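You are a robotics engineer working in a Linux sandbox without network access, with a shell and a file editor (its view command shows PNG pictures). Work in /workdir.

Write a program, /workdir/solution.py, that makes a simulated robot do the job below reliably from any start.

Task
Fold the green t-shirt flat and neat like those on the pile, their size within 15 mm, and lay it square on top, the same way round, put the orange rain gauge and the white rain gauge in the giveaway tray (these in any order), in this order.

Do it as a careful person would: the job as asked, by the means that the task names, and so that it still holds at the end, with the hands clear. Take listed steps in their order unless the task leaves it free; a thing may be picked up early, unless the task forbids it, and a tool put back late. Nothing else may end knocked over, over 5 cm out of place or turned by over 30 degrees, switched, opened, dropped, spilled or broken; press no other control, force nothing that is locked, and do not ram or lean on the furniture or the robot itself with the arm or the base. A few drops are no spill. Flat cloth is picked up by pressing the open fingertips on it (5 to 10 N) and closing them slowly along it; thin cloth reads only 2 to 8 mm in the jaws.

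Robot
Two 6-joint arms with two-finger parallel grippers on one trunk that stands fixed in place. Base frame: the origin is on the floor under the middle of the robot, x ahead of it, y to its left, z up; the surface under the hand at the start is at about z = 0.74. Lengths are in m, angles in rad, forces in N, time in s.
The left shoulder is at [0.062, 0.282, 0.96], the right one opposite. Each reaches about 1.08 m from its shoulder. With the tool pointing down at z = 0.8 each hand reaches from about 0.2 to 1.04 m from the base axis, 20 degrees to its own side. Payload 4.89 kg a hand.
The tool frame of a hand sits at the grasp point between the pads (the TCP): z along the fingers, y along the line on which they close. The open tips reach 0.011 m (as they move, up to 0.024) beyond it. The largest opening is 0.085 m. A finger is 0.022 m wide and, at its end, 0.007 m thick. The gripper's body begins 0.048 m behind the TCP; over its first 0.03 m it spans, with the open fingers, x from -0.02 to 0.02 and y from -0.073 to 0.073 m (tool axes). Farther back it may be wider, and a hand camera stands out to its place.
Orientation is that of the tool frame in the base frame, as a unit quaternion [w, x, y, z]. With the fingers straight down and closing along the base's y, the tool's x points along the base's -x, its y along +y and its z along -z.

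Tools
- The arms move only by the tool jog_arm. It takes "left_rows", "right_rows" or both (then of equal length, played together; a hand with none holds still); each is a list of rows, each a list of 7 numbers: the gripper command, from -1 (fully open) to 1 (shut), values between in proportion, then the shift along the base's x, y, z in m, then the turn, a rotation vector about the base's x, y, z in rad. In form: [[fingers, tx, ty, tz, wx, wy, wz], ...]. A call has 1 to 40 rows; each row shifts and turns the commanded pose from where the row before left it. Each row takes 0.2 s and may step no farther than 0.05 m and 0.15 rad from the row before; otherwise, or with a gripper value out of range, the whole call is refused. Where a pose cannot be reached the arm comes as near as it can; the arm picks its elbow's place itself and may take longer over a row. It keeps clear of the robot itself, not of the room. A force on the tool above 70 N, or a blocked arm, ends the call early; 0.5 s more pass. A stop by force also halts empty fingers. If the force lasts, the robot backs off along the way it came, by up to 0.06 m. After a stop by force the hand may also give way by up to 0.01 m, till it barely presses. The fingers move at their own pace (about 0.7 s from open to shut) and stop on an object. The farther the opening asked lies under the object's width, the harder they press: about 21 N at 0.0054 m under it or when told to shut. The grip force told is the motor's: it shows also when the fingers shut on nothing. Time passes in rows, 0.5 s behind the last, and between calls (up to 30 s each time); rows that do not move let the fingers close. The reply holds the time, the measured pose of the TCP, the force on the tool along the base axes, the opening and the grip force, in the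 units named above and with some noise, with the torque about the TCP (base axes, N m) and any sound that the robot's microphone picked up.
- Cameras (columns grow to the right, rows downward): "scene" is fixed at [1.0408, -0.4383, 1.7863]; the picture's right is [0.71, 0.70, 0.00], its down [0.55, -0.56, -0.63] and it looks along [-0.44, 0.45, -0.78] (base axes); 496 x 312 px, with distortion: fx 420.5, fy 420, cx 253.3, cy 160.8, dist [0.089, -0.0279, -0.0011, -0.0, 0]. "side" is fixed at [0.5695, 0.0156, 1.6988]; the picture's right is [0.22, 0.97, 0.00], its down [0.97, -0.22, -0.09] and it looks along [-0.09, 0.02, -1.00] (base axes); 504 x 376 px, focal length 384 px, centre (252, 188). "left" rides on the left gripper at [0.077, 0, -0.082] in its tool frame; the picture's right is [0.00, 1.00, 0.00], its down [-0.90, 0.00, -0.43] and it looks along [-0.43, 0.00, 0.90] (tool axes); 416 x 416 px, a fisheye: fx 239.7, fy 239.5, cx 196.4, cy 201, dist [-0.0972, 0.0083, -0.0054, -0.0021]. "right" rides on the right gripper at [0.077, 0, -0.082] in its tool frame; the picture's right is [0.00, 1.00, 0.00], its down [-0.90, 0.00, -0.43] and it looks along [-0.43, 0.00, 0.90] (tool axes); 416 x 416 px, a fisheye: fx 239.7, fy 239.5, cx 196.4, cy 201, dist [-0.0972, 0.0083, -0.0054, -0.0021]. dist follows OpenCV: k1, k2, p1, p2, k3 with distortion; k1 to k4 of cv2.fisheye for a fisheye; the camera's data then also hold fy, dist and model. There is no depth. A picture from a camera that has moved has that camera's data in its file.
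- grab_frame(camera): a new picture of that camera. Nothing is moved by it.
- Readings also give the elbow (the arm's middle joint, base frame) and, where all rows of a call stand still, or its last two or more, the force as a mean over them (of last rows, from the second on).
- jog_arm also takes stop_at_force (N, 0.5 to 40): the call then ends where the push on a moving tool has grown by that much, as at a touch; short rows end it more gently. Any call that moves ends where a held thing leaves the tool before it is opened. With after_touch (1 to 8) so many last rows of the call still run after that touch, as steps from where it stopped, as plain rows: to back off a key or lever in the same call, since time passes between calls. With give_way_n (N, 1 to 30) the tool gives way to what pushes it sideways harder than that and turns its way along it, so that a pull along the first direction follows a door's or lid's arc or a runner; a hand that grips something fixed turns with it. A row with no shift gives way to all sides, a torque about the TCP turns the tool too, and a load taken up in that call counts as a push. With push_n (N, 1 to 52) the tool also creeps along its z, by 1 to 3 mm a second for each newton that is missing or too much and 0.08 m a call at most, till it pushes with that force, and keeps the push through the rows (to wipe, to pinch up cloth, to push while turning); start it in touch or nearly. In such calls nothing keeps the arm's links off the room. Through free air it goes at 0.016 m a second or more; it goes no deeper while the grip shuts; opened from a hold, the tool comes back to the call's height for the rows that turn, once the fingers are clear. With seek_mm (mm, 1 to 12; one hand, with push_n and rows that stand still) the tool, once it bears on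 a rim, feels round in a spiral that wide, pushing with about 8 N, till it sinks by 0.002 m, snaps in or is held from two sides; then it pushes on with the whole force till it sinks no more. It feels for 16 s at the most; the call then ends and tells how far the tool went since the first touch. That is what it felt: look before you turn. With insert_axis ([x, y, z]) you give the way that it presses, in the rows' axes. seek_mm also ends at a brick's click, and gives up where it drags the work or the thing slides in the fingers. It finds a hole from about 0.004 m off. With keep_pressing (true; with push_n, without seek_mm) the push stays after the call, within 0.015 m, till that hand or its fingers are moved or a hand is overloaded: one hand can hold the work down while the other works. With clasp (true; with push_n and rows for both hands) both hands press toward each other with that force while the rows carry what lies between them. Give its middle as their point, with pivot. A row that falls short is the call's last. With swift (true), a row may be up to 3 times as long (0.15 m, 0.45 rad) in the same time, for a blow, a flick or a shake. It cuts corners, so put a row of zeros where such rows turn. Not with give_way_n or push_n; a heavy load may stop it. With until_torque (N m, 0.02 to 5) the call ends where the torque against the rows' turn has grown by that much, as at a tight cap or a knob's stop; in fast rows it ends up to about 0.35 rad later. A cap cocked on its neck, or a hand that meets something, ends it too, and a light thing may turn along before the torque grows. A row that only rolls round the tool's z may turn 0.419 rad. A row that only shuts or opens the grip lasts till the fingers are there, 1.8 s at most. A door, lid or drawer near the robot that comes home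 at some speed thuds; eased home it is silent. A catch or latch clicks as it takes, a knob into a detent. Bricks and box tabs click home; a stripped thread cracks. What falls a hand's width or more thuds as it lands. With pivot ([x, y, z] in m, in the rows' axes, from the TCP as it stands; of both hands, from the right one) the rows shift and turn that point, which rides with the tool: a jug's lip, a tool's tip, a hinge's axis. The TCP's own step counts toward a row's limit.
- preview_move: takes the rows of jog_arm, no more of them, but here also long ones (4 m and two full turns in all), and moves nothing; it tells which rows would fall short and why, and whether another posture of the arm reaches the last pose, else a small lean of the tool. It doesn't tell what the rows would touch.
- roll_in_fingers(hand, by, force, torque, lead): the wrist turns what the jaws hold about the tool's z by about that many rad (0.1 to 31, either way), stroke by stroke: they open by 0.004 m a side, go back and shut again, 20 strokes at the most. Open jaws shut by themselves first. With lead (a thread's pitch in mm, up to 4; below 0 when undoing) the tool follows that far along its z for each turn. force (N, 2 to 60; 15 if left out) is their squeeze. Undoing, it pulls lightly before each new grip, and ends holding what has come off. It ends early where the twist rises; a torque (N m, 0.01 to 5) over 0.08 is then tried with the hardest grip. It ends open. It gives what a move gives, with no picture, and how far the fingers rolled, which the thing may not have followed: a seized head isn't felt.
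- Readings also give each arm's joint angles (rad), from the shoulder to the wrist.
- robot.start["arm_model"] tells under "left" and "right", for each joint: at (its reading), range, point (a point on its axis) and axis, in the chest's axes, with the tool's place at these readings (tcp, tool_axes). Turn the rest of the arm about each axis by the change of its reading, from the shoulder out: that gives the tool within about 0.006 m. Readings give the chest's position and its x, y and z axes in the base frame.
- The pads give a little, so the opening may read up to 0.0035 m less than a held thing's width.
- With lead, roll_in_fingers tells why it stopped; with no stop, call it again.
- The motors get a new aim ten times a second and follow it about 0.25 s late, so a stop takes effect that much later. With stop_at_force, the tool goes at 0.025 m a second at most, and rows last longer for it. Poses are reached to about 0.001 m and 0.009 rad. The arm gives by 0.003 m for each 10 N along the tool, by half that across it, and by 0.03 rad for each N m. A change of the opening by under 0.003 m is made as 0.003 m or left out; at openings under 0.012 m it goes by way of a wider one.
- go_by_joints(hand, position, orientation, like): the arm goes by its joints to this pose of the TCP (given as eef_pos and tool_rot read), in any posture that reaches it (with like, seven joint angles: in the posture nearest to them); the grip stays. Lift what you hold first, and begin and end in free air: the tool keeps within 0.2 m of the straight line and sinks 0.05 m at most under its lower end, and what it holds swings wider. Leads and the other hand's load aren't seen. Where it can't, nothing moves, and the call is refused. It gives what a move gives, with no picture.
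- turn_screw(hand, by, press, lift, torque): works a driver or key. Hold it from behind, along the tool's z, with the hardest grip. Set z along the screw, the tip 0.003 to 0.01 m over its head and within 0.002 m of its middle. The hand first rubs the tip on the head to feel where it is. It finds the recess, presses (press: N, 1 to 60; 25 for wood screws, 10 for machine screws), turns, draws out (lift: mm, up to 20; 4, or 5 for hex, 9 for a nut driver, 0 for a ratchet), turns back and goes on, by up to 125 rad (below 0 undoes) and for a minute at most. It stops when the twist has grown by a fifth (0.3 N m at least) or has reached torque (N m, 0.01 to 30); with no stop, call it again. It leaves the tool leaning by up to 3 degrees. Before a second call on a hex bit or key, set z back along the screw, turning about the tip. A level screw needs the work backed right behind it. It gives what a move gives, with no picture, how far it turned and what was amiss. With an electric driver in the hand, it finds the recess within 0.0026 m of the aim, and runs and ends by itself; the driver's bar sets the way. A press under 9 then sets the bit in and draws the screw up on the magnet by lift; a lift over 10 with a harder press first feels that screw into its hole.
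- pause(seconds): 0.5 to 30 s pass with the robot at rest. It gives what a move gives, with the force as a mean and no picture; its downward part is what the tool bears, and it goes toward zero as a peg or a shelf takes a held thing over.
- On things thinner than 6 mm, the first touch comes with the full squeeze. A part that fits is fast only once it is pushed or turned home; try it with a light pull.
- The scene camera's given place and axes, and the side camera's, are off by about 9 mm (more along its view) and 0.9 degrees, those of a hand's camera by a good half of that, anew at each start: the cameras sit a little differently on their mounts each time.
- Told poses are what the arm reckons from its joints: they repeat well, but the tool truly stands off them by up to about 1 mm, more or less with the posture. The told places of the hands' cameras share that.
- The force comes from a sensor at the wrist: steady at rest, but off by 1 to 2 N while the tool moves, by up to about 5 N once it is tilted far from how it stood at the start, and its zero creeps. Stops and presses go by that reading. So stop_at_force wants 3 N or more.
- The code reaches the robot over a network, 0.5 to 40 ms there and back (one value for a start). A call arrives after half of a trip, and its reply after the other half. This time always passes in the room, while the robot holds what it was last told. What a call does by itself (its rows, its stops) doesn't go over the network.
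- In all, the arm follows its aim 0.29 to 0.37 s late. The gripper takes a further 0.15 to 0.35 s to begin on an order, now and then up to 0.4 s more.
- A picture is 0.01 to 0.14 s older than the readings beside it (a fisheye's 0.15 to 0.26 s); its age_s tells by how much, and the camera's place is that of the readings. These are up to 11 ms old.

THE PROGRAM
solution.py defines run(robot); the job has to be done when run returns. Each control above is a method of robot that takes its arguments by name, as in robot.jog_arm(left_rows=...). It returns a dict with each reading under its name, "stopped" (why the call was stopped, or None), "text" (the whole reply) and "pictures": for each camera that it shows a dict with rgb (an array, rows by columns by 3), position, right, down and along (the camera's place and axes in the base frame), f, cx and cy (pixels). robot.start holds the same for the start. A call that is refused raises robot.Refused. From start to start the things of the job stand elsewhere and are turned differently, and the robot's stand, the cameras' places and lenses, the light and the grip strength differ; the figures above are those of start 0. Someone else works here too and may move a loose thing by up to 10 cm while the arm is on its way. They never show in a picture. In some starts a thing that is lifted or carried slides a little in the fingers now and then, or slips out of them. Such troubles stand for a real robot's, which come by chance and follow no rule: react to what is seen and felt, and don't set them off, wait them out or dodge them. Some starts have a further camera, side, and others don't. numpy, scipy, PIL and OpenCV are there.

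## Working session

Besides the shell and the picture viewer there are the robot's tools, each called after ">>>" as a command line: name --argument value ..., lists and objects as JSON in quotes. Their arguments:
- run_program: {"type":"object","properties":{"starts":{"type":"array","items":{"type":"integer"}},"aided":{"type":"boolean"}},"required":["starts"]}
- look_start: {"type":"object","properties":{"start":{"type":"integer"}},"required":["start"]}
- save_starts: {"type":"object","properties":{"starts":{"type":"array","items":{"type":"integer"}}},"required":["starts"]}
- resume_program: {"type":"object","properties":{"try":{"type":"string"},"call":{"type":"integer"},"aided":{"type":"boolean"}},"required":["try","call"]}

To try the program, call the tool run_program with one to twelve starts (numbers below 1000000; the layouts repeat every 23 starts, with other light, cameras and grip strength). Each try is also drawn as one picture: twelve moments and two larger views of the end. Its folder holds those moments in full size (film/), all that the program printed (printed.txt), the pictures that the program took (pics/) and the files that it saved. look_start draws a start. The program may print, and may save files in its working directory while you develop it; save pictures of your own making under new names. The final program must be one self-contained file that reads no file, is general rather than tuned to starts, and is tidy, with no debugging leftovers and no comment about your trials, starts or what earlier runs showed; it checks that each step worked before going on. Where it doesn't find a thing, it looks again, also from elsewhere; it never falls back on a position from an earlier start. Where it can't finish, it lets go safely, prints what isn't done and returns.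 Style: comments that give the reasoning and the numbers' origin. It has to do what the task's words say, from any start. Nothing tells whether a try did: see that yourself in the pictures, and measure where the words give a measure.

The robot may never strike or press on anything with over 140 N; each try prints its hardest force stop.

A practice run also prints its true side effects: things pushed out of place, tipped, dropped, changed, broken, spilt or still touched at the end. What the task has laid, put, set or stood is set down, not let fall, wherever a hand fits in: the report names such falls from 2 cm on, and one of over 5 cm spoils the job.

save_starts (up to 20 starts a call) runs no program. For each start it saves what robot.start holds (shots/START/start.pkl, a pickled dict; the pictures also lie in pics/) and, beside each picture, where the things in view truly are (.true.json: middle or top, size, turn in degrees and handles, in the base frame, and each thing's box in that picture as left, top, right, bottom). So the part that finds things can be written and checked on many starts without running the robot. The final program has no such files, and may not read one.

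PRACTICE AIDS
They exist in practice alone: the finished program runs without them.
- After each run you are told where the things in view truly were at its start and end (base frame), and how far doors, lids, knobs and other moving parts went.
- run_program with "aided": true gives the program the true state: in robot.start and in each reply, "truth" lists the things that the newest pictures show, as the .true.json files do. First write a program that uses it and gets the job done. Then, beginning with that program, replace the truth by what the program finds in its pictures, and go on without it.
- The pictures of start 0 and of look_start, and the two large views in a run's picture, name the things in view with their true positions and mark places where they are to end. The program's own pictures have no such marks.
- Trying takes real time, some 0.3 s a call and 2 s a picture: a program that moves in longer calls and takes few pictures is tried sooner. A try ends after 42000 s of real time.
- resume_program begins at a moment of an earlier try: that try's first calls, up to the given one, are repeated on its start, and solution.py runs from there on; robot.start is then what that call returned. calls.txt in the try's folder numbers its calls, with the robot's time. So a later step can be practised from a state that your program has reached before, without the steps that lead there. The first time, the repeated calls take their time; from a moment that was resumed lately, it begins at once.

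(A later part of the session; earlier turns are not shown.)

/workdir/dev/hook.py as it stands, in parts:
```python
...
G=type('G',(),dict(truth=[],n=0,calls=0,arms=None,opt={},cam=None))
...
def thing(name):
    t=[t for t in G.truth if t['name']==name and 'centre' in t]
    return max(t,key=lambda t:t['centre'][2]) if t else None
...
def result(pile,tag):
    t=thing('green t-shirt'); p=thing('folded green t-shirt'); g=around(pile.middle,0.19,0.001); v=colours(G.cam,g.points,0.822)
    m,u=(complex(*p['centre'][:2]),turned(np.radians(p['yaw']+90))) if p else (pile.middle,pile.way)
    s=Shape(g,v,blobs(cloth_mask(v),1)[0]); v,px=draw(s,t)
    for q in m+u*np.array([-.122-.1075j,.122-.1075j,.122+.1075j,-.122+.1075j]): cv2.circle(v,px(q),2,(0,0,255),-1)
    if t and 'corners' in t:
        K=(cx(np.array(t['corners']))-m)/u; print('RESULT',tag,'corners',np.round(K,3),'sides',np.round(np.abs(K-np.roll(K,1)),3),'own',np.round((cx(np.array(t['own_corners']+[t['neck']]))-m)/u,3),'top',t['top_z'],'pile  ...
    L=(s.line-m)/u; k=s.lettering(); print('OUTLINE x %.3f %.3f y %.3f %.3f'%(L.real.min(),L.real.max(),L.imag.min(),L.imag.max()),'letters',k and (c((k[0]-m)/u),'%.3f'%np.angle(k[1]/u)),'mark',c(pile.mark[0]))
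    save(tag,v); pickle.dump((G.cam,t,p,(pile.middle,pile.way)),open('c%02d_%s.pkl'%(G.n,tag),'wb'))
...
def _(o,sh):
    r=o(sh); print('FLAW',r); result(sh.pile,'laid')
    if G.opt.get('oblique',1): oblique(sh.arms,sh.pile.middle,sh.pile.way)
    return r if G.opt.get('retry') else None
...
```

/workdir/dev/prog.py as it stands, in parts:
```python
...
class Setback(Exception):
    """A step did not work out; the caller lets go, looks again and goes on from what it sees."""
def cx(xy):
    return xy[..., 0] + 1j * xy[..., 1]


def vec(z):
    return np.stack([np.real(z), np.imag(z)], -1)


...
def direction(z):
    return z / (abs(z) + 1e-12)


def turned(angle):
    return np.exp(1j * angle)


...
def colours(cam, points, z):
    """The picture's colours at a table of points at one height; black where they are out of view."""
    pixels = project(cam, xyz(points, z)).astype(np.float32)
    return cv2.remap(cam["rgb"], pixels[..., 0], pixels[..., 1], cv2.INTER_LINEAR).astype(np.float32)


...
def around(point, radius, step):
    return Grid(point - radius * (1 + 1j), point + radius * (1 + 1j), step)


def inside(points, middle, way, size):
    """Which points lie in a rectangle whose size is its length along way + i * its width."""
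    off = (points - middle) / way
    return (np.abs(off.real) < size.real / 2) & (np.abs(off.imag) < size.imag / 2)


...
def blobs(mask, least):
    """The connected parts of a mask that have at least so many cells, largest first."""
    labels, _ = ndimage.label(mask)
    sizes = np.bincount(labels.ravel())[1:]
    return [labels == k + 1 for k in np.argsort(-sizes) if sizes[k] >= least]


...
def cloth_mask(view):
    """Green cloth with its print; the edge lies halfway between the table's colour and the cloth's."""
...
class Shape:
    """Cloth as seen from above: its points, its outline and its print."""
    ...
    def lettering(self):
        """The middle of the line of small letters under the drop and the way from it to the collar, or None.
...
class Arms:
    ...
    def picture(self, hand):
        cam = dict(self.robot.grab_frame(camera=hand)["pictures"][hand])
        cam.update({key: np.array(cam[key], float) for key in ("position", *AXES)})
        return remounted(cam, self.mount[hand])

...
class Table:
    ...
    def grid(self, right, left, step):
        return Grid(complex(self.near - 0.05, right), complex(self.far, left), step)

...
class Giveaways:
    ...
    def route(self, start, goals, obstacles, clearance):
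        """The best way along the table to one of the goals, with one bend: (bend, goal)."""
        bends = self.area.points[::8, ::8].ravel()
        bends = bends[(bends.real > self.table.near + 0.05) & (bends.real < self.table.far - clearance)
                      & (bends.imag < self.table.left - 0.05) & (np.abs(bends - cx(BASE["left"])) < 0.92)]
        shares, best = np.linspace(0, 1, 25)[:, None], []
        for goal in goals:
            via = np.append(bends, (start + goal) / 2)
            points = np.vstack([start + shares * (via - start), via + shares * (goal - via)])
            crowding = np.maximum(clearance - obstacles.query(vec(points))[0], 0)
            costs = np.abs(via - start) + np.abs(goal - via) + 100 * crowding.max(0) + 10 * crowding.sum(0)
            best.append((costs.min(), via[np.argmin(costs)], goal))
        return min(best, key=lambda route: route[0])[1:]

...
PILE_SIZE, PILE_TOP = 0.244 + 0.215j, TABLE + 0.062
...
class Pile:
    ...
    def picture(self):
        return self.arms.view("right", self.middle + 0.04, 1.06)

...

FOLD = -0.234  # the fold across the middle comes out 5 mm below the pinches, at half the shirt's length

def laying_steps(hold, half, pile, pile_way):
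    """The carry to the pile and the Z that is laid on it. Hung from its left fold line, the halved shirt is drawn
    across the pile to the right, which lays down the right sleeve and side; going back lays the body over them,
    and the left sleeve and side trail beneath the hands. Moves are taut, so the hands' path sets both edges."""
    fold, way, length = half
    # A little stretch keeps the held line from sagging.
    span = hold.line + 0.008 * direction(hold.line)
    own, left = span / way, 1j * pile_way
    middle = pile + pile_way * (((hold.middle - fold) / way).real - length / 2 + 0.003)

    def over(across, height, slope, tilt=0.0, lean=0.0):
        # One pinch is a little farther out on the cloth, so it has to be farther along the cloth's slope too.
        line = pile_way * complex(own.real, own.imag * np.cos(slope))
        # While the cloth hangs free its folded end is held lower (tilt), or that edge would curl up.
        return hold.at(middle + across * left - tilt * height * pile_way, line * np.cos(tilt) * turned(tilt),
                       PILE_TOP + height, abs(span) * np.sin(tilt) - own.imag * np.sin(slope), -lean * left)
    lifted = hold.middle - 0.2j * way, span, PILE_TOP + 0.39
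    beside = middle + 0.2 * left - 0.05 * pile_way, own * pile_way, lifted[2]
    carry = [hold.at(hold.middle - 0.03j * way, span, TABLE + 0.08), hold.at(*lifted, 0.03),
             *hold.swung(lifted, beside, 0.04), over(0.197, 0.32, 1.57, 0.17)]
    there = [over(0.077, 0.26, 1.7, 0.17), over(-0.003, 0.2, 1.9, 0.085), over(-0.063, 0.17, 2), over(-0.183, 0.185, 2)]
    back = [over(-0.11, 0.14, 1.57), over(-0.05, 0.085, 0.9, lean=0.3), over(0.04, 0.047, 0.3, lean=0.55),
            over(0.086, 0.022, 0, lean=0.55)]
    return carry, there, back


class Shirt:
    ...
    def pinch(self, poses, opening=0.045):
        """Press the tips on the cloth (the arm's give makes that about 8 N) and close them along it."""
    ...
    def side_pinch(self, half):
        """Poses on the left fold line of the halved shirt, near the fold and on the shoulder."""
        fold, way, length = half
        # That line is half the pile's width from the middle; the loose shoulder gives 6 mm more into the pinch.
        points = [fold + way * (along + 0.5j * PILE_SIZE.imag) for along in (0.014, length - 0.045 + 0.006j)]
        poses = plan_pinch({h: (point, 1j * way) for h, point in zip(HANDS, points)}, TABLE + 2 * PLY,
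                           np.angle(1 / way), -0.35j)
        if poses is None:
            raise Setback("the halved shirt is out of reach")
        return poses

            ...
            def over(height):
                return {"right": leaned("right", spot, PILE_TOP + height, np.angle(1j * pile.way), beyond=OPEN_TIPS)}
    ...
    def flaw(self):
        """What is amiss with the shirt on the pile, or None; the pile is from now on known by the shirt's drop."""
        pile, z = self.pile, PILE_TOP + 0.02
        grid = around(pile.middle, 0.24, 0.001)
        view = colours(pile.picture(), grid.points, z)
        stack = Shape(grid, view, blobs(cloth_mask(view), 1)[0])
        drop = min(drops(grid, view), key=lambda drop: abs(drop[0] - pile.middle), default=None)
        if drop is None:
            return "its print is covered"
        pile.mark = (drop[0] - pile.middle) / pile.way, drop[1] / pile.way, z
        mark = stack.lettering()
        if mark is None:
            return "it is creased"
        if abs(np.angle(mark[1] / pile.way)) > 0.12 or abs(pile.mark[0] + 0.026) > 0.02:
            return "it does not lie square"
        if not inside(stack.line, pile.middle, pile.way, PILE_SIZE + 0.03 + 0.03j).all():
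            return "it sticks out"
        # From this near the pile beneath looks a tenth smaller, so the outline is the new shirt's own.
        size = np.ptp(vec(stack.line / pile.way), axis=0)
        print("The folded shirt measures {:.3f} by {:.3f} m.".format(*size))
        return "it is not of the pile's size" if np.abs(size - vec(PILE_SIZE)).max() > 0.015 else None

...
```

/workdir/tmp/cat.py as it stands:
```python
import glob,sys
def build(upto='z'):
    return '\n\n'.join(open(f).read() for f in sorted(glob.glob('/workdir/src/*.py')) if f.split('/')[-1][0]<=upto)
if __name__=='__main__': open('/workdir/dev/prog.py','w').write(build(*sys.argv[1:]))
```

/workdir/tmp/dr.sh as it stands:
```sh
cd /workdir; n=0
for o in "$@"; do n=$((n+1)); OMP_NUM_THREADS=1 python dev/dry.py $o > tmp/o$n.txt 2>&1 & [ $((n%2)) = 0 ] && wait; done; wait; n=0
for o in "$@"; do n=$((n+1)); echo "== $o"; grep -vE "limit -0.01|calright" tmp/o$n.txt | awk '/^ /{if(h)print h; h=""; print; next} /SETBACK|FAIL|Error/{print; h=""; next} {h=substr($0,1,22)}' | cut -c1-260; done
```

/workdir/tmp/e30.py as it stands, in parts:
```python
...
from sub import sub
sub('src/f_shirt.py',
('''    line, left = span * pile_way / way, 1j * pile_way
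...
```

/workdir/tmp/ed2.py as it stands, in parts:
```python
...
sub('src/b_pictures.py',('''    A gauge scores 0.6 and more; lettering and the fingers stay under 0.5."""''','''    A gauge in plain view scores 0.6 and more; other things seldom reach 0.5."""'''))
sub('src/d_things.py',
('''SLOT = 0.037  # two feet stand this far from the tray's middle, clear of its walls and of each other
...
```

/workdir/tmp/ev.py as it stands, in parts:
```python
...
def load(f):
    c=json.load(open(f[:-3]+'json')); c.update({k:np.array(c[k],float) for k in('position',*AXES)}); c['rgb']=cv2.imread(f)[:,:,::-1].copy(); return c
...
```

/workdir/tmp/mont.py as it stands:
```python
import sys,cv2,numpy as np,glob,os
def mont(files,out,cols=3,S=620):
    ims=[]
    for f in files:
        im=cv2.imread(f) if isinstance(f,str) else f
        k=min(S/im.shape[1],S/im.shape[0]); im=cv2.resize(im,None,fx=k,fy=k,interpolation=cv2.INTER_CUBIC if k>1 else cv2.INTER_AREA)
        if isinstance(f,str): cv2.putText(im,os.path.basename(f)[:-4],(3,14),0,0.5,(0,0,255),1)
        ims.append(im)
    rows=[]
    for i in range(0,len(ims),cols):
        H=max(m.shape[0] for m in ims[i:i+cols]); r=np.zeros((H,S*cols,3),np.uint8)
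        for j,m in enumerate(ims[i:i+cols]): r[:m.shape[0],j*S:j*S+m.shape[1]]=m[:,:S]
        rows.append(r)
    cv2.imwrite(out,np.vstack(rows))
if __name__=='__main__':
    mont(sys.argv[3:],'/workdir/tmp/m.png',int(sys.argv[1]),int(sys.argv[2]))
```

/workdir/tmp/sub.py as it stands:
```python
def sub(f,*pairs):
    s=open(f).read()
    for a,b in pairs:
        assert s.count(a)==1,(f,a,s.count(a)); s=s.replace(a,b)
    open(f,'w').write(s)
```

```bash
cd /workdir && python - <<'E'
import sys; sys.path.insert(0,'tmp')
from sub import sub
sub('src/f_shirt.py',
("FOLD = -0.234  # the fold across the middle comes out 5 mm below","FOLD = -0.232  # the fold across the middle comes out 7 mm below"),
("over(-0.063, 0.17, 2), over(-0.183, 0.185, 2)]","over(-0.06, 0.17, 2), over(-0.168, 0.185, 2)]"),
("back = [over(-0.11, 0.14, 1.57), over(-0.05, 0.085, 0.9, lean=0.3), over(0.04, 0.047, 0.3, lean=0.55),","back = [over(-0.1, 0.14, 1.57), over(-0.045, 0.085, 0.9, lean=0.3), over(0.037, 0.047, 0.3, lean=0.55),"),
("over(0.086, 0.022, 0, lean=0.55)]","over(0.081, 0.022, 0, lean=0.55)]"),
("""        # That line is half the pile's width from the middle; the loose shoulder gives 6 mm more into the pinch.
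        points = [fold + way * (along + 0.5j * PILE_SIZE.imag) for along in (0.014, length - 0.045 + 0.006j)]
""","""        # That line is half the pile's width from the middle, less 2 mm by which the fold spreads when it is patted.
        points = [fold + way * complex(along, PILE_SIZE.imag / 2 - 0.002) for along in (0.014, length - 0.045)]
"""),
("# One pinch is a little farther out on the cloth, so it has to be","# A pinch that is a little farther out on the cloth has to be"),
("""        grid = around(pile.middle, 0.24, 0.001)
        view = colours(pile.picture(), grid.points, z)
""","""        cam, grid = pile.picture(), around(pile.middle, 0.24, 0.001)
        view = colours(cam, grid.points, z)
"""),
("""        if not inside(stack.line, pile.middle, pile.way, PILE_SIZE + 0.03 + 0.03j).all():
            return "it sticks out"
        # From this near the pile beneath looks a tenth smaller, so the outline is the new shirt's own.
        size = np.ptp(vec(stack.line / pile.way), axis=0)
""","""        # From this near the pile looks a tenth smaller, so the outline is the new shirt's own. Its rounded edges
        # lie 0.01 lower than its print, and are traced 1 mm inside.
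        eye, height = cx(cam["position"]), cam["position"][2] - z
        outline = stack.line + (stack.line - eye) * 0.01 / height
        if not inside(outline, pile.middle, pile.way, PILE_SIZE + 0.03 + 0.03j).all():
            return "it sticks out"
        size = np.ptp(vec(outline / pile.way), axis=0) + 0.002
"""))
sub('dev/hook.py',
("v=colours(G.cam,g.points,0.822)","v=colours(G.cam,g.points,0.812)"),
("    if G.opt.get('oblique',1):","""    if G.opt.get('edges'):
        K=[]; m,u=sh.pile.middle,sh.pile.way
        for k in (0.125,0.11j,-0.125,-0.11j):
            with suppress(Setback): K.append((k,sh.arms.view('right',m+u*k+0.077,1.04)))
        pickle.dump((K,m,u,thing('folded green t-shirt')),open('e%02d.pkl'%G.n,'wb'))
    if G.opt.get('oblique',1):"""))
E
python tmp/cat.py && bash tmp/dr.sh "" "flaw=1 again=1" | grep -v "pile -\?0" ; printf "import sys; sys.path.insert(0,'/workdir/dev')\nimport hook\ndef run(robot): hook.go(robot,clock=750,retry=1,edges=1)\n" > solution.py
python - <<'E'
import pickle,sys,numpy as np
sys.path.insert(0,'/workdir/dev')
from prog import *
cam,t,p,(m,u)=pickle.load(open('/workdir/runs/046_start102/c04_laid.pkl','rb'))
pile=type('P',(),dict(middle=m,way=u,picture=lambda s:cam))(); sh=Shirt.__new__(Shirt); sh.pile=pile; print(sh.flaw())
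E
```

```text
== 
10 | 0.2 | OK | t=222 
       gap 0.022 halve:1403>fold_half:1374>release:1204
20 | 0.6 | OK | t=236 
       gap 0.021 halve:1403>fold_half:1374>release:1204
== flaw=1 again=1
2 | 0.55 | OK | t=426 
5 | 0.6 | OK | t=420 c
10 | 0.2 | OK | t=365 
       gap 0.022 halve:1403>fold_half:1374>release:1204
17 | 0.25 | OK | t=417
19 | 0.65 | OK | t=433
20 | 0.6 | OK | t=398 
       gap 0.021 halve:1403>fold_half:1374>release:1204
22 | 0.55 | OK | t=428
The folded shirt measures 0.257 by 0.233 m.
it is not of the pile's size
```

>>> run_program --starts '[232,238,245,246,248,234]' --aided true

```text
start 232: the program ran to its end; ended at 651 s after 388 calls; force stops 0; side effects: none; picture: runs/054_start232/film.png
truly, at the start (base frame, m): green t-shirt middle [0.826, -0.377, 0.766], its own corners (two of the hem, then the upper outer ends) [[0.784, -0.419, 0.746], [0.791, -0.365, 0.742], [0.848, -0.404, 0.741], [0.771, -0.242, 0.747]], the middle of its top edge [0.849, -0.326, 0.742], 20% lying open; orange rain gauge middle [0.942, 0.064, 0.788], turned -45.0 degrees; giveaway tray top [0.768, 0.021, 0.744], turned -89.0 degrees; white rain gauge middle [0.899, -0.088, 0.788], turned -13.0 degrees; giveaway tray middle [0.768, 0.021, 0.76], turned -89.0 degrees
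truly, at the end (base frame, m): green t-shirt middle [0.842, -0.686, 0.812], its own corners (two of the hem, then the upper outer ends) [[0.977, -0.711, 0.806], [0.914, -0.742, 0.804], [0.882, -0.657, 0.803], [0.843, -0.722, 0.818]], the middle of its top edge [0.955, -0.739, 0.808], 29% lying open; orange rain gauge middle [0.769, -0.017, 0.792], turned -135.0 degrees; giveaway tray top [0.768, 0.021, 0.744], turned -89.0 degrees; white rain gauge middle [0.766, 0.058, 0.792], turned -101.0 degrees; folded green t-shirt middle [0.854, -0.691, 0.792], turned -118.0 degrees; folded green t-shirt middle [0.859, -0.688, 0.771], turned -117.0 degrees; folded green t-shirt middle [0.856, -0.692, 0.75], turned -117.0 degrees

start 238: the program ran to its end; ended at 353 s after 239 calls; force stops 0; side effects: none; picture: runs/054_start238/film.png
truly, at the start (base frame, m): green t-shirt middle [0.48, -0.209, 0.766], its own corners (two of the hem, then the upper outer ends) [[0.425, -0.232, 0.746], [0.451, -0.185, 0.742], [0.489, -0.243, 0.741], [0.479, -0.063, 0.747]], the middle of its top edge [0.52, -0.171, 0.742], 20% lying open; orange rain gauge middle [0.666, -0.016, 0.788], turned -6.0 degrees; giveaway tray top [0.501, 0.221, 0.744], turned 179.0 degrees; white rain gauge middle [0.566, -0.039, 0.788], turned 158.0 degrees; brochure box middle [0.845, 0.27, 0.785], turned -86.0 degrees; giveaway tray middle [0.501, 0.221, 0.76], turned 179.0 degrees; sticker box middle [0.845, 0.05, 0.765], turned -97.0 degrees
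truly, at the end (base frame, m): green t-shirt middle [0.465, -0.72, 0.812], its own corners (two of the hem, then the upper outer ends) [[0.566, -0.62, 0.799], [0.564, -0.684, 0.804], [0.463, -0.674, 0.803], [0.481, -0.754, 0.811]], the middle of its top edge [0.572, -0.664, 0.812], 29% lying open; orange rain gauge middle [0.466, 0.222, 0.792], turned -8.0 degrees; giveaway tray top [0.502, 0.22, 0.744], turned 178.0 degrees; white rain gauge middle [0.54, 0.219, 0.792], turned 155.0 degrees; giveaway tray middle [0.502, 0.22, 0.76], turned 178.0 degrees; folded green t-shirt middle [0.472, -0.718, 0.792], turned -67.0 degrees; folded green t-shirt middle [0.475, -0.712, 0.771], turned -65.0 degrees; folded green t-shirt middle [0.475, -0.718, 0.75], turned -67.0 degrees

start 245: the program ran to its end; ended at 345 s after 230 calls; force stops 0; side effects: none; picture: runs/054_start245/film.png
truly, at the start (base frame, m): green t-shirt middle [0.662, -0.185, 0.766], its own corners (two of the hem, then the upper outer ends) [[0.61, -0.216, 0.746], [0.63, -0.166, 0.742], [0.676, -0.217, 0.741], [0.64, -0.041, 0.747]], the middle of its top edge [0.696, -0.142, 0.742], 20% lying open; orange rain gauge middle [0.699, 0.237, 0.788], turned -10.0 degrees; giveaway tray top [0.68, 0.097, 0.744], turned 94.0 degrees; white rain gauge middle [0.602, 0.364, 0.788], turned 123.0 degrees; giveaway tray middle [0.68, 0.097, 0.76], turned 94.0 degrees; folded green t-shirt middle [0.676, -0.47, 0.792], turned -62.0 degrees; folded green t-shirt middle [0.678, -0.464, 0.771], turned -61.0 degrees; folded green t-shirt middle [0.677, -0.472, 0.75], turned -64.0 degrees
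truly, at the end (base frame, m): green t-shirt middle [0.671, -0.471, 0.812], its own corners (two of the hem, then the upper outer ends) [[0.763, -0.379, 0.804], [0.745, -0.433, 0.804], [0.679, -0.424, 0.803], [0.699, -0.504, 0.812]], the middle of its top edge [0.777, -0.4, 0.812], 30% lying open; orange rain gauge middle [0.683, 0.062, 0.792], turned -94.0 degrees; giveaway tray top [0.68, 0.099, 0.744], turned 95.0 degrees; white rain gauge middle [0.678, 0.137, 0.792], turned 38.0 degrees; folded green t-shirt middle [0.679, -0.466, 0.792], turned -61.0 degrees; folded green t-shirt middle [0.681, -0.461, 0.771], turned -60.0 degrees; folded green t-shirt middle [0.68, -0.467, 0.75], turned -62.0 degrees

start 246: the program ran to its end; ended at 863 s after 473 calls; force stops 0; side effects: none; picture: runs/054_start246/film.png
truly, at the start (base frame, m): green t-shirt middle [0.561, -0.119, 0.766], its own corners (two of the hem, then the upper outer ends) [[0.502, -0.129, 0.746], [0.538, -0.089, 0.742], [0.563, -0.154, 0.741], [0.591, 0.024, 0.747]], the middle of its top edge [0.608, -0.09, 0.742], 20% lying open; orange rain gauge middle [0.534, 0.191, 0.788], turned 91.0 degrees; giveaway tray top [0.342, 0.243, 0.744], turned -90.0 degrees; white rain gauge middle [0.699, 0.253, 0.788], turned 66.0 degrees; brochure box middle [0.895, 0.42, 0.785], turned -86.0 degrees; folded green t-shirt middle [0.54, -0.501, 0.792], turned -112.0 degrees; folded green t-shirt middle [0.546, -0.499, 0.771], turned -111.0 degrees
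truly, at the end (base frame, m): green t-shirt middle [0.533, -0.499, 0.812], its own corners (two of the hem, then the upper outer ends) [[0.674, -0.493, 0.804], [0.603, -0.56, 0.808], [0.565, -0.464, 0.803], [0.543, -0.539, 0.819]], the middle of its top edge [0.648, -0.544, 0.809], 30% lying open; orange rain gauge middle [0.342, 0.204, 0.792], turned -171.0 degrees; giveaway tray top [0.342, 0.241, 0.744], turned -90.0 degrees; white rain gauge middle [0.342, 0.278, 0.792], turned 157.0 degrees; folded green t-shirt middle [0.542, -0.502, 0.792], turned -111.0 degrees; folded green t-shirt middle [0.547, -0.501, 0.771], turned -110.0 degrees; folded green t-shirt middle [0.543, -0.503, 0.75], turned -112.0 degrees; giveaway tray middle [0.342, 0.241, 0.76], turned -90.0 degrees

start 248: the program ran to its end; ended at 320 s after 220 calls; force stops 0; side effects: none; picture: runs/054_start248/film.png
truly, at the start (base frame, m): green t-shirt middle [0.531, -0.153, 0.766], its own corners (two of the hem, then the upper outer ends) [[0.479, -0.183, 0.746], [0.499, -0.133, 0.742], [0.544, -0.186, 0.741], [0.512, -0.009, 0.747]], the middle of its top edge [0.566, -0.111, 0.742], 20% lying open; orange rain gauge middle [0.603, 0.299, 0.788], turned -170.0 degrees; giveaway tray top [0.399, 0.202, 0.744], turned -102.0 degrees; white rain gauge middle [0.63, 0.109, 0.788], turned 149.0 degrees; brochure box middle [0.895, 0.42, 0.785], turned -86.0 degrees; sticker box middle [0.895, 0.2, 0.765], turned -97.0 degrees; giveaway tray middle [0.399, 0.202, 0.76], turned -102.0 degrees
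truly, at the end (base frame, m): green t-shirt middle [0.44, -0.556, 0.812], its own corners (two of the hem, then the upper outer ends) [[0.554, -0.501, 0.804], [0.535, -0.56, 0.804], [0.461, -0.512, 0.803], [0.465, -0.587, 0.816]], the middle of its top edge [0.561, -0.525, 0.808], 29% lying open; orange rain gauge middle [0.394, 0.169, 0.792], turned -95.0 degrees; giveaway tray top [0.4, 0.204, 0.744], turned -102.0 degrees; white rain gauge middle [0.408, 0.242, 0.792], turned -134.0 degrees; folded green t-shirt middle [0.448, -0.554, 0.792], turned -81.0 degrees; folded green t-shirt middle [0.455, -0.543, 0.771], turned -80.0 degrees; folded green t-shirt middle [0.452, -0.548, 0.75], turned -82.0 degrees; giveaway tray middle [0.4, 0.204, 0.76], turned -102.0 degrees

start 234: the program ran to its end; ended at 359 s after 240 calls; force stops 0; side effects: none; picture: runs/054_start234/film.png
truly, at the start (base frame, m): green t-shirt middle [0.611, -0.26, 0.766], its own corners (two of the hem, then the upper outer ends) [[0.565, -0.298, 0.746], [0.576, -0.246, 0.742], [0.63, -0.29, 0.741], [0.567, -0.121, 0.747]], the middle of its top edge [0.638, -0.212, 0.742], 20% lying open; orange rain gauge middle [0.793, 0.041, 0.788], turned -130.0 degrees; giveaway tray top [0.519, 0.157, 0.744], turned -72.0 degrees; white rain gauge middle [0.776, 0.196, 0.788], turned -39.0 degrees; giveaway tray middle [0.519, 0.157, 0.76], turned -72.0 degrees; folded green t-shirt middle [0.692, -0.654, 0.792], turned -109.0 degrees; folded green t-shirt middle [0.698, -0.654, 0.771], turned -108.0 degrees; folded green t-shirt middle [0.69, -0.657, 0.75], turned -110.0 degrees
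truly, at the end (base frame, m): green t-shirt middle [0.682, -0.66, 0.811], its own corners (two of the hem, then the upper outer ends) [[0.812, -0.623, 0.814], [0.786, -0.698, 0.804], [0.714, -0.625, 0.803], [0.67, -0.697, 0.815]], the middle of its top edge [0.793, -0.691, 0.818], 30% lying open; orange rain gauge middle [0.53, 0.123, 0.792], turned 147.0 degrees; giveaway tray top [0.517, 0.158, 0.744], turned -72.0 degrees; white rain gauge middle [0.505, 0.193, 0.792], turned -110.0 degrees; folded green t-shirt middle [0.695, -0.664, 0.792], turned -109.0 degrees; folded green t-shirt middle [0.7, -0.665, 0.771], turned -108.0 degrees; folded green t-shirt middle [0.696, -0.668, 0.75], turned -109.0 degrees; giveaway tray middle [0.517, 0.158, 0.76], turned -72.0 degrees
```

```bash
cd /workdir && for d in runs/054_*; do echo $d; grep -hE "SETBACK|FLAW|RESULT laid|OUTLINE|HALF|Once more|Not done|CRASH|measures" $d/log.txt | cut -c1-230; done
cat > tmp/ed.py <<'E'
import pickle,sys,glob,numpy as np
sys.path.insert(0,'/workdir/dev')
from prog import *
for f in sorted(glob.glob('/workdir/runs/%s_*/e*.pkl'%sys.argv[1])):
    K,m,u,p=pickle.load(open(f,'rb'))
    if p: m,u=complex(*p['centre'][:2]),turned(np.radians(p['yaw']+90))
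    o=[];E=[]
    for k,cam in K:
        k=direction(k); g=around(0j,0.19,0.001); v=colours(cam,m+u*g.points,0.812); s=Shape(g,v,blobs(cloth_mask(v),1)[0]); e=(s.line/k).real.max(); E.append(e)
        o.append('%.3f(eye %.3f)'%(e,((cx(cam['position'])-m)/u/k).real))
    print(f[14:],o,'size %.3f x %.3f'%(E[0]+E[2],E[1]+E[3]) if len(E)==4 else '')
E
python tmp/ed.py 054; python tmp/mont.py 5 380 runs/054_*/v*_laid.png
```

```text
runs/054_start232
HALF no below 0.028 bow 0.0020 skew 0.069 [0.245 0.251 0.259 0.259]
HALF ok below 0.035 bow 0.0006 skew -0.002 [0.242 0.244 0.247 0.245]
HALF ok below 0.035 bow 0.0006 skew -0.002 [0.242 0.244 0.247 0.245]
HALF ok below 0.035 bow 0.0008 skew -0.005 [0.241 0.243 0.247 0.245]
The folded shirt measures 0.263 by 0.217 m.
FLAW it is not of the pile's size
RESULT laid corners [ 0.121+0.093j -0.114+0.104j -0.136-0.1j    0.093-0.103j] sides [0.198 0.235 0.205 0.229] own [0.122+0.052j 0.066+0.007j 0.011+0.048j 0.008-0.039j 0.114-0.001j] top 0.834 pile seen True
OUTLINE x -0.137 0.125 y -0.108 0.107 letters ('-0.085+0.001j', '-0.016') mark -0.027-0.001j
Once more: it is not of the pile's size
SETBACK ('the shirt is not to be seen',) take_off_pile>shape
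HALF no below 0.037 bow 0.0322 skew 0.049 [0.187 0.201 0.222 0.   ]
HALF ok below 0.038 bow 0.0000 skew -0.005 [0.241 0.244 0.245 0.245]
HALF ok below 0.038 bow 0.0000 skew -0.005 [0.241 0.244 0.245 0.245]
HALF ok below 0.038 bow 0.0003 skew -0.005 [0.24  0.244 0.245 0.245]
The folded shirt measures 0.257 by 0.221 m.
FLAW None
RESULT laid corners [ 0.12 +0.094j -0.116+0.106j -0.123-0.102j  0.11 -0.09j ] sides [0.184 0.236 0.208 0.233] own [0.119+0.04j  0.077-0.017j 0.01 +0.043j 0.005-0.032j 0.112+0.005j] top 0.836 pile seen True
OUTLINE x -0.130 0.125 y -0.110 0.109 letters ('-0.083+0.001j', '0.005') mark -0.027+0.000j
OUTLINE x -0.128 0.126 y -0.110 0.109 letters ('-0.083+0.001j', '0.011') mark -0.027+0.000j
runs/054_start234
HALF ok below 0.033 bow 0.0019 skew -0.025 [0.243 0.252 0.25  0.247]
HALF ok below 0.033 bow 0.0019 skew -0.025 [0.243 0.252 0.25  0.247]
HALF ok below 0.032 bow 0.0015 skew -0.023 [0.243 0.252 0.25  0.246]
The folded shirt measures 0.250 by 0.221 m.
FLAW None
RESULT laid corners [ 0.12 +0.104j -0.115+0.102j -0.123-0.1j    0.124-0.092j] sides [0.195 0.236 0.202 0.247] own [ 0.097+0.078j  0.097-0.001j  0.005+0.044j -0.013-0.039j  0.101+0.007j] top 0.827 pile seen True
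OUTLINE x -0.128 0.120 y -0.110 0.109 letters ('-0.090-0.003j', '0.045') mark -0.032+0.000j
OUTLINE x -0.128 0.121 y -0.111 0.109 letters ('-0.091-0.003j', '0.038') mark -0.032+0.000j
runs/054_start238
HALF ok below 0.033 bow 0.0010 skew -0.016 [0.243 0.242 0.243 0.242]
HALF ok below 0.033 bow 0.0010 skew -0.016 [0.243 0.242 0.243 0.242]
HALF ok below 0.033 bow 0.0007 skew -0.014 [0.243 0.242 0.243 0.242]
The folded shirt measures 0.253 by 0.217 m.
FLAW None
RESULT laid corners [ 0.119-0.087j  0.124+0.104j -0.119+0.095j -0.117-0.1j  ] sides [0.237 0.191 0.243 0.195] own [ 0.125+0.053j  0.098-0.006j  0.01 +0.044j -0.006-0.037j  0.113+0.009j] top 0.829 pile seen True
OUTLINE x -0.123 0.127 y -0.106 0.108 letters ('-0.083+0.000j', '0.033') mark -0.025+0.002j
OUTLINE x -0.124 0.128 y -0.106 0.109 letters ('-0.083+0.000j', '0.033') mark -0.025+0.002j
runs/054_start245
HALF ok below 0.037 bow 0.0011 skew -0.050 [0.245 0.248 0.249 0.247]
HALF ok below 0.037 bow 0.0011 skew -0.050 [0.245 0.248 0.249 0.247]
HALF ok below 0.037 bow 0.0010 skew -0.044 [0.246 0.249 0.249 0.246]
The folded shirt measures 0.256 by 0.219 m.
FLAW None
RESULT laid corners [ 0.115-0.089j  0.127+0.094j -0.119+0.099j -0.119-0.101j] sides [0.234 0.183 0.246 0.2  ] own [ 0.116+0.036j  0.075-0.003j  0.021+0.037j -0.001-0.043j  0.117+0.01j ] top 0.841 pile seen True
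OUTLINE x -0.126 0.127 y -0.109 0.109 letters ('-0.083+0.002j', '0.032') mark -0.027+0.003j
OUTLINE x -0.127 0.127 y -0.109 0.108 letters ('-0.083+0.001j', '0.032') mark -0.027+0.003j
runs/054_start246
HALF ok below 0.029 bow 0.0015 skew -0.023 [0.249 0.249 0.249 0.246]
HALF ok below 0.029 bow 0.0015 skew -0.023 [0.249 0.249 0.249 0.246]
HALF ok below 0.030 bow 0.0019 skew -0.015 [0.249 0.25  0.248 0.246]
The folded shirt measures 0.260 by 0.221 m.
FLAW it is not of the pile's size
RESULT laid corners [ 0.126+0.098j -0.117+0.099j -0.12 -0.103j  0.101-0.096j] sides [0.196 0.243 0.202 0.221] own [ 0.126+0.051j  0.081+0.001j  0.   +0.043j -0.002-0.023j  0.109+0.002j] top 0.833 pile seen True
OUTLINE x -0.130 0.128 y -0.110 0.109 letters ('-0.090-0.001j', '0.012') mark -0.034-0.001j
Once more: it is not of the pile's size
SETBACK ('the shirt is not to be seen',) take_off_pile>shape
SETBACK ('no free sleeve shows beside the hem',) halve>shake_out
Once more: no free sleeve shows beside the hem
HALF ok below 0.035 bow 0.0017 skew -0.036 [0.251 0.252 0.252 0.243]
HALF ok below 0.035 bow 0.0017 skew -0.036 [0.251 0.252 0.252 0.243]
HALF ok below 0.035 bow 0.0015 skew -0.027 [0.251 0.253 0.251 0.244]
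The folded shirt measures 0.259 by 0.226 m.
FLAW it is not of the pile's size
RESULT laid corners [ 0.124+0.103j -0.126+0.105j -0.129-0.102j  0.115-0.102j] sides [0.205 0.25  0.207 0.244] own [ 0.119+0.049j  0.097-0.023j  0.004+0.039j -0.017-0.038j  0.094+0.005j] top 0.828 pile seen True
OUTLINE x -0.132 0.124 y -0.112 0.111 letters ('-0.093+0.001j', '0.029') mark -0.036+0.002j
Once more: it is not of the pile's size
SETBACK ('the shirt is not to be seen',) take_off_pile>shape
HALF no below 0.030 bow 0.0220 skew 0.106 [0.193 0.194 0.197 0.   ]
HALF ok below 0.035 bow 0.0013 skew 0.027 [0.241 0.245 0.245 0.242]
HALF ok below 0.035 bow 0.0013 skew 0.027 [0.241 0.245 0.245 0.242]
HALF ok below 0.034 bow 0.0012 skew 0.027 [0.241 0.245 0.244 0.241]
The folded shirt measures 0.255 by 0.222 m.
FLAW None
RESULT laid corners [ 0.117+0.109j -0.124+0.097j -0.12 -0.105j  0.111-0.094j] sides [0.203 0.241 0.202 0.231] own [0.119+0.056j 0.079-0.032j 0.008+0.044j 0.014-0.034j 0.115-0.j   ] top 0.829 pile seen True
OUTLINE x -0.125 0.128 y -0.110 0.111 letters ('-0.083-0.001j', '0.005') mark -0.028-0.001j
OUTLINE x -0.124 0.129 y -0.109 0.112 letters ('-0.083-0.000j', '0.009') mark -0.028-0.001j
runs/054_start248
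SETBACK ('an arm fell short',) __init__>calibrate>travel
HALF ok below 0.034 bow 0.0011 skew -0.027 [0.238 0.239 0.244 0.244]
HALF ok below 0.034 bow 0.0011 skew -0.027 [0.238 0.239 0.244 0.244]
HALF ok below 0.034 bow 0.0017 skew -0.019 [0.238 0.239 0.244 0.243]
The folded shirt measures 0.253 by 0.221 m.
FLAW None
RESULT laid corners [ 0.105-0.099j  0.12 +0.097j -0.117+0.103j -0.11 -0.107j] sides [0.215 0.196 0.236 0.209] own [0.113+0.036j 0.085-0.019j 0.018+0.039j 0.011-0.036j 0.115+0.011j] top 0.833 pile seen True
OUTLINE x -0.126 0.125 y -0.109 0.111 letters ('-0.084+0.001j', '0.043') mark -0.026+0.003j
OUTLINE x -0.125 0.126 y -0.108 0.112 letters ('-0.082+0.003j', '0.029') mark -0.026+0.003j
054_start232/e15.pkl ['0.123(eye 0.043)', '0.107(eye 0.089)', '0.136(eye 0.120)', '0.108(eye 0.109)'] size 0.259 x 0.215
054_start232/e25.pkl ['0.124(eye 0.042)', '0.108(eye 0.098)', '0.130(eye 0.119)', '0.109(eye 0.109)'] size 0.254 x 0.217
054_start234/e09.pkl ['0.124(eye 0.123)', '0.110(eye 0.115)', '0.125(eye 0.128)', '0.110(eye 0.108)'] size 0.249 x 0.220
054_start238/e10.pkl ['0.125(eye 0.125)', '0.110(eye 0.108)', '0.123(eye 0.126)', '0.107(eye 0.112)'] size 0.248 x 0.217
054_start245/e08.pkl ['0.127(eye 0.117)', '0.110(eye 0.106)', '0.126(eye 0.133)', '0.108(eye 0.114)'] size 0.253 x 0.218
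054_start246/e08.pkl ['0.126(eye 0.119)', '0.109(eye 0.108)', '0.132(eye 0.131)', '0.109(eye 0.113)'] size 0.258 x 0.218
054_start246/e31.pkl ['0.126(eye 0.119)', '0.110(eye 0.109)', '0.131(eye 0.132)', '0.111(eye 0.112)'] size 0.257 x 0.221
054_start246/e41.pkl ['0.123(eye 0.119)', '0.110(eye 0.107)', '0.123(eye 0.131)', '0.109(eye 0.113)'] size 0.245 x 0.219
054_start248/e09.pkl ['0.126(eye 0.122)', '0.111(eye 0.114)', '0.124(eye 0.128)', '0.109(eye 0.107)'] size 0.250 x 0.220
```

View /workdir/tmp/m.png

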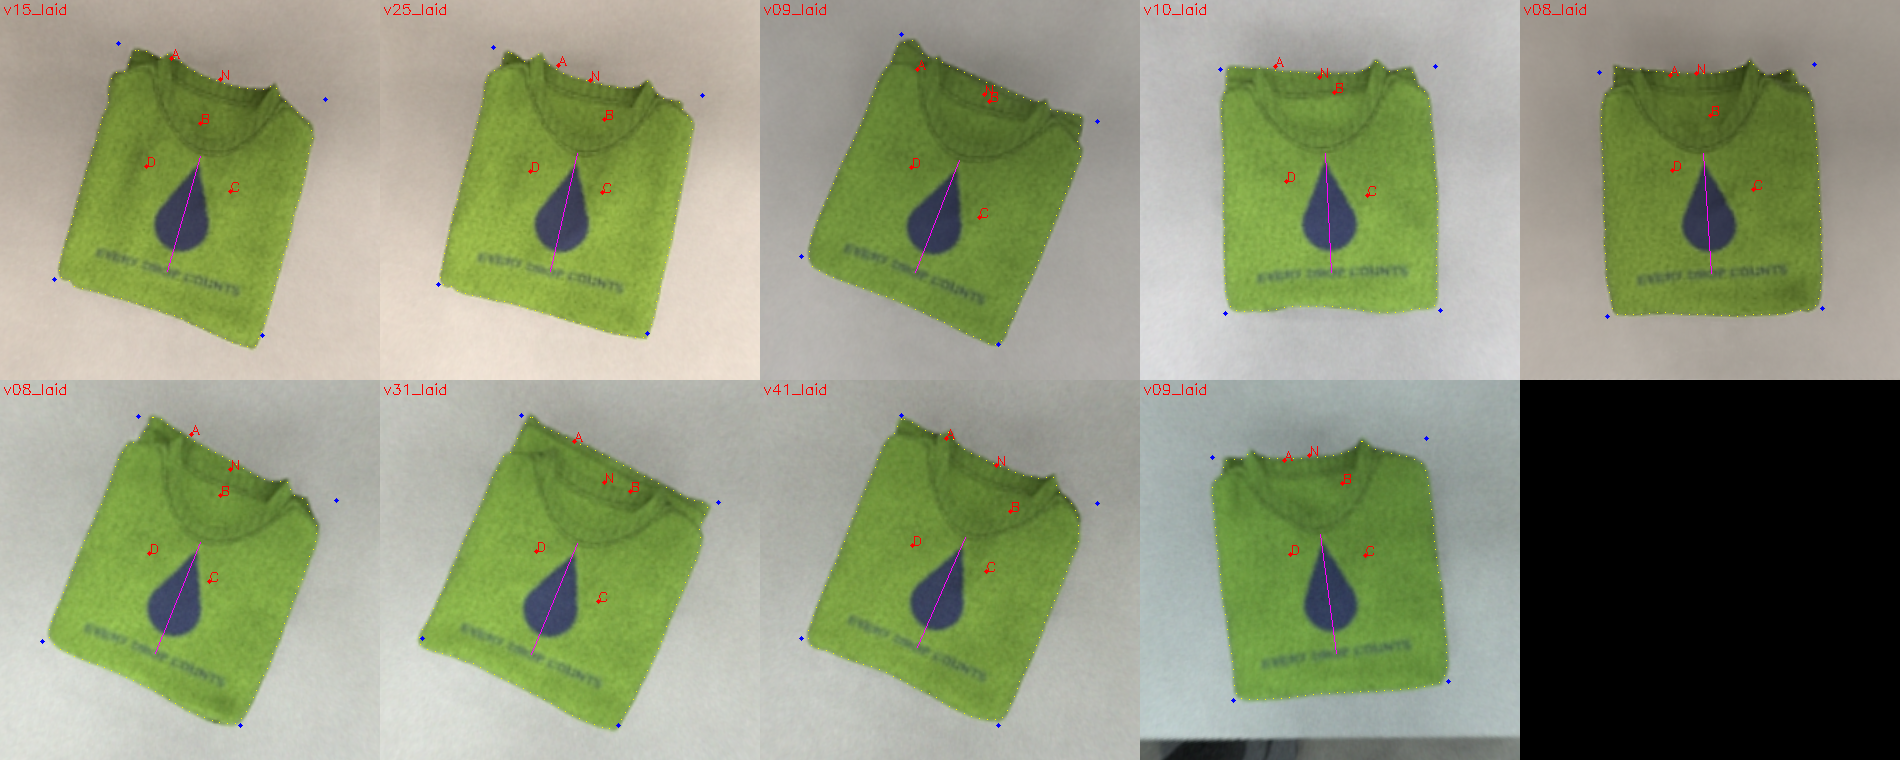

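```bash
cd /workdir && python - <<'E'
import sys; sys.path.insert(0,'tmp')
from sub import sub
sub('src/f_shirt.py',
("FOLD = -0.232  # the fold across the middle comes out 7 mm below","FOLD = -0.234  # the fold across the middle comes out 5 mm below"),
("and are traced 1 mm inside.","and are traced half a millimetre inside."),
("axis=0) + 0.002\n","axis=0) + grid.step\n"),
("""        stack = Shape(grid, view, blobs(cloth_mask(view), 1)[0])
        drop = min(""","""        drop = min("""),
("""        mark = stack.lettering()
        if mark is None:
            return "it is creased\"""","""        stack = Shape(grid, view, blobs(cloth_mask(view), 1)[0])
        mark = stack.lettering()
        if mark is None:
            return "it is creased\""""))
sub('src/d_things.py',
("""with one bend: (bend, goal).\"\"\"
""","""with one bend: (bend, goal).\"\"\"
        if len(goals) == 0:
            raise Setback("there is no free place to go to")
"""))
E
python tmp/cat.py && cp dev/prog.py solution.py && (python -m pyflakes solution.py || true) && awk 'length>125' solution.py | wc -l && grep -nE "open\(|truth|pickle|debug|TODO|start [0-9]|layout|trial" solution.py; python - <<'E'
import ast,re
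s=open('/workdir/solution.py').read(); t=ast.parse(s)
names={n.name for n in ast.walk(t) if isinstance(n,(ast.FunctionDef,ast.ClassDef))}|{n.id for a in t.body if isinstance(a,ast.Assign) for x in a.targets for n in ast.walk(x) if isinstance(n,ast.Name)}|{a.asname or a.name for n in t.body if isinstance(n,(ast.Import,ast.ImportFrom)) for a in n.names}
print('unused:',[n for n in names if len(re.findall(r'\b'+n+r'\b',s))<2])
import pickle,sys; sys.path.insert(0,'/workdir/dev')
from prog import *
import glob
for f in sorted(glob.glob('/workdir/runs/054_*/c*_laid.pkl')):
    cam,t,p,(m,u)=pickle.load(open(f,'rb'))
    pile=type('P',(),dict(middle=m,way=u,picture=lambda s:cam))(); sh=Shirt.__new__(Shirt); sh.pile=pile; print(sh.flaw())
E
bash tmp/dr.sh "" "hem=1"
```

```text
0
unused: []
The folded shirt measures 0.262 by 0.216 m.
it is not of the pile's size
The folded shirt measures 0.256 by 0.220 m.
None
The folded shirt measures 0.249 by 0.220 m.
None
The folded shirt measures 0.252 by 0.216 m.
None
The folded shirt measures 0.255 by 0.218 m.
None
The folded shirt measures 0.259 by 0.220 m.
None
The folded shirt measures 0.258 by 0.225 m.
None
The folded shirt measures 0.254 by 0.221 m.
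None
The folded shirt measures 0.252 by 0.220 m.
None
== 
10 | 0.2 | OK | t=222 
       gap 0.022 halve:1405>fold_half:1376>release:1206
20 | 0.6 | OK | t=236 
       gap 0.021 halve:1405>fold_half:1376>release:1206
== hem=1
10 | 0.2 | OK | t=238 
       gap 0.022 halve:1405>fold_half:1376>release:1206
python3.13: No module named pyflakes
```

```bash
cd /workdir && cmp solution.py dev/prog.py && wc -l solution.py && grep -n "^FOLD" solution.py && ls runs | tail -3 && cp solution.py old/solution055.py
```

```text
1583 solution.py
1118:FOLD = -0.234  # the fold across the middle comes out 5 mm below the pinches, at half the shirt's length
054_start245
054_start246
054_start248
```

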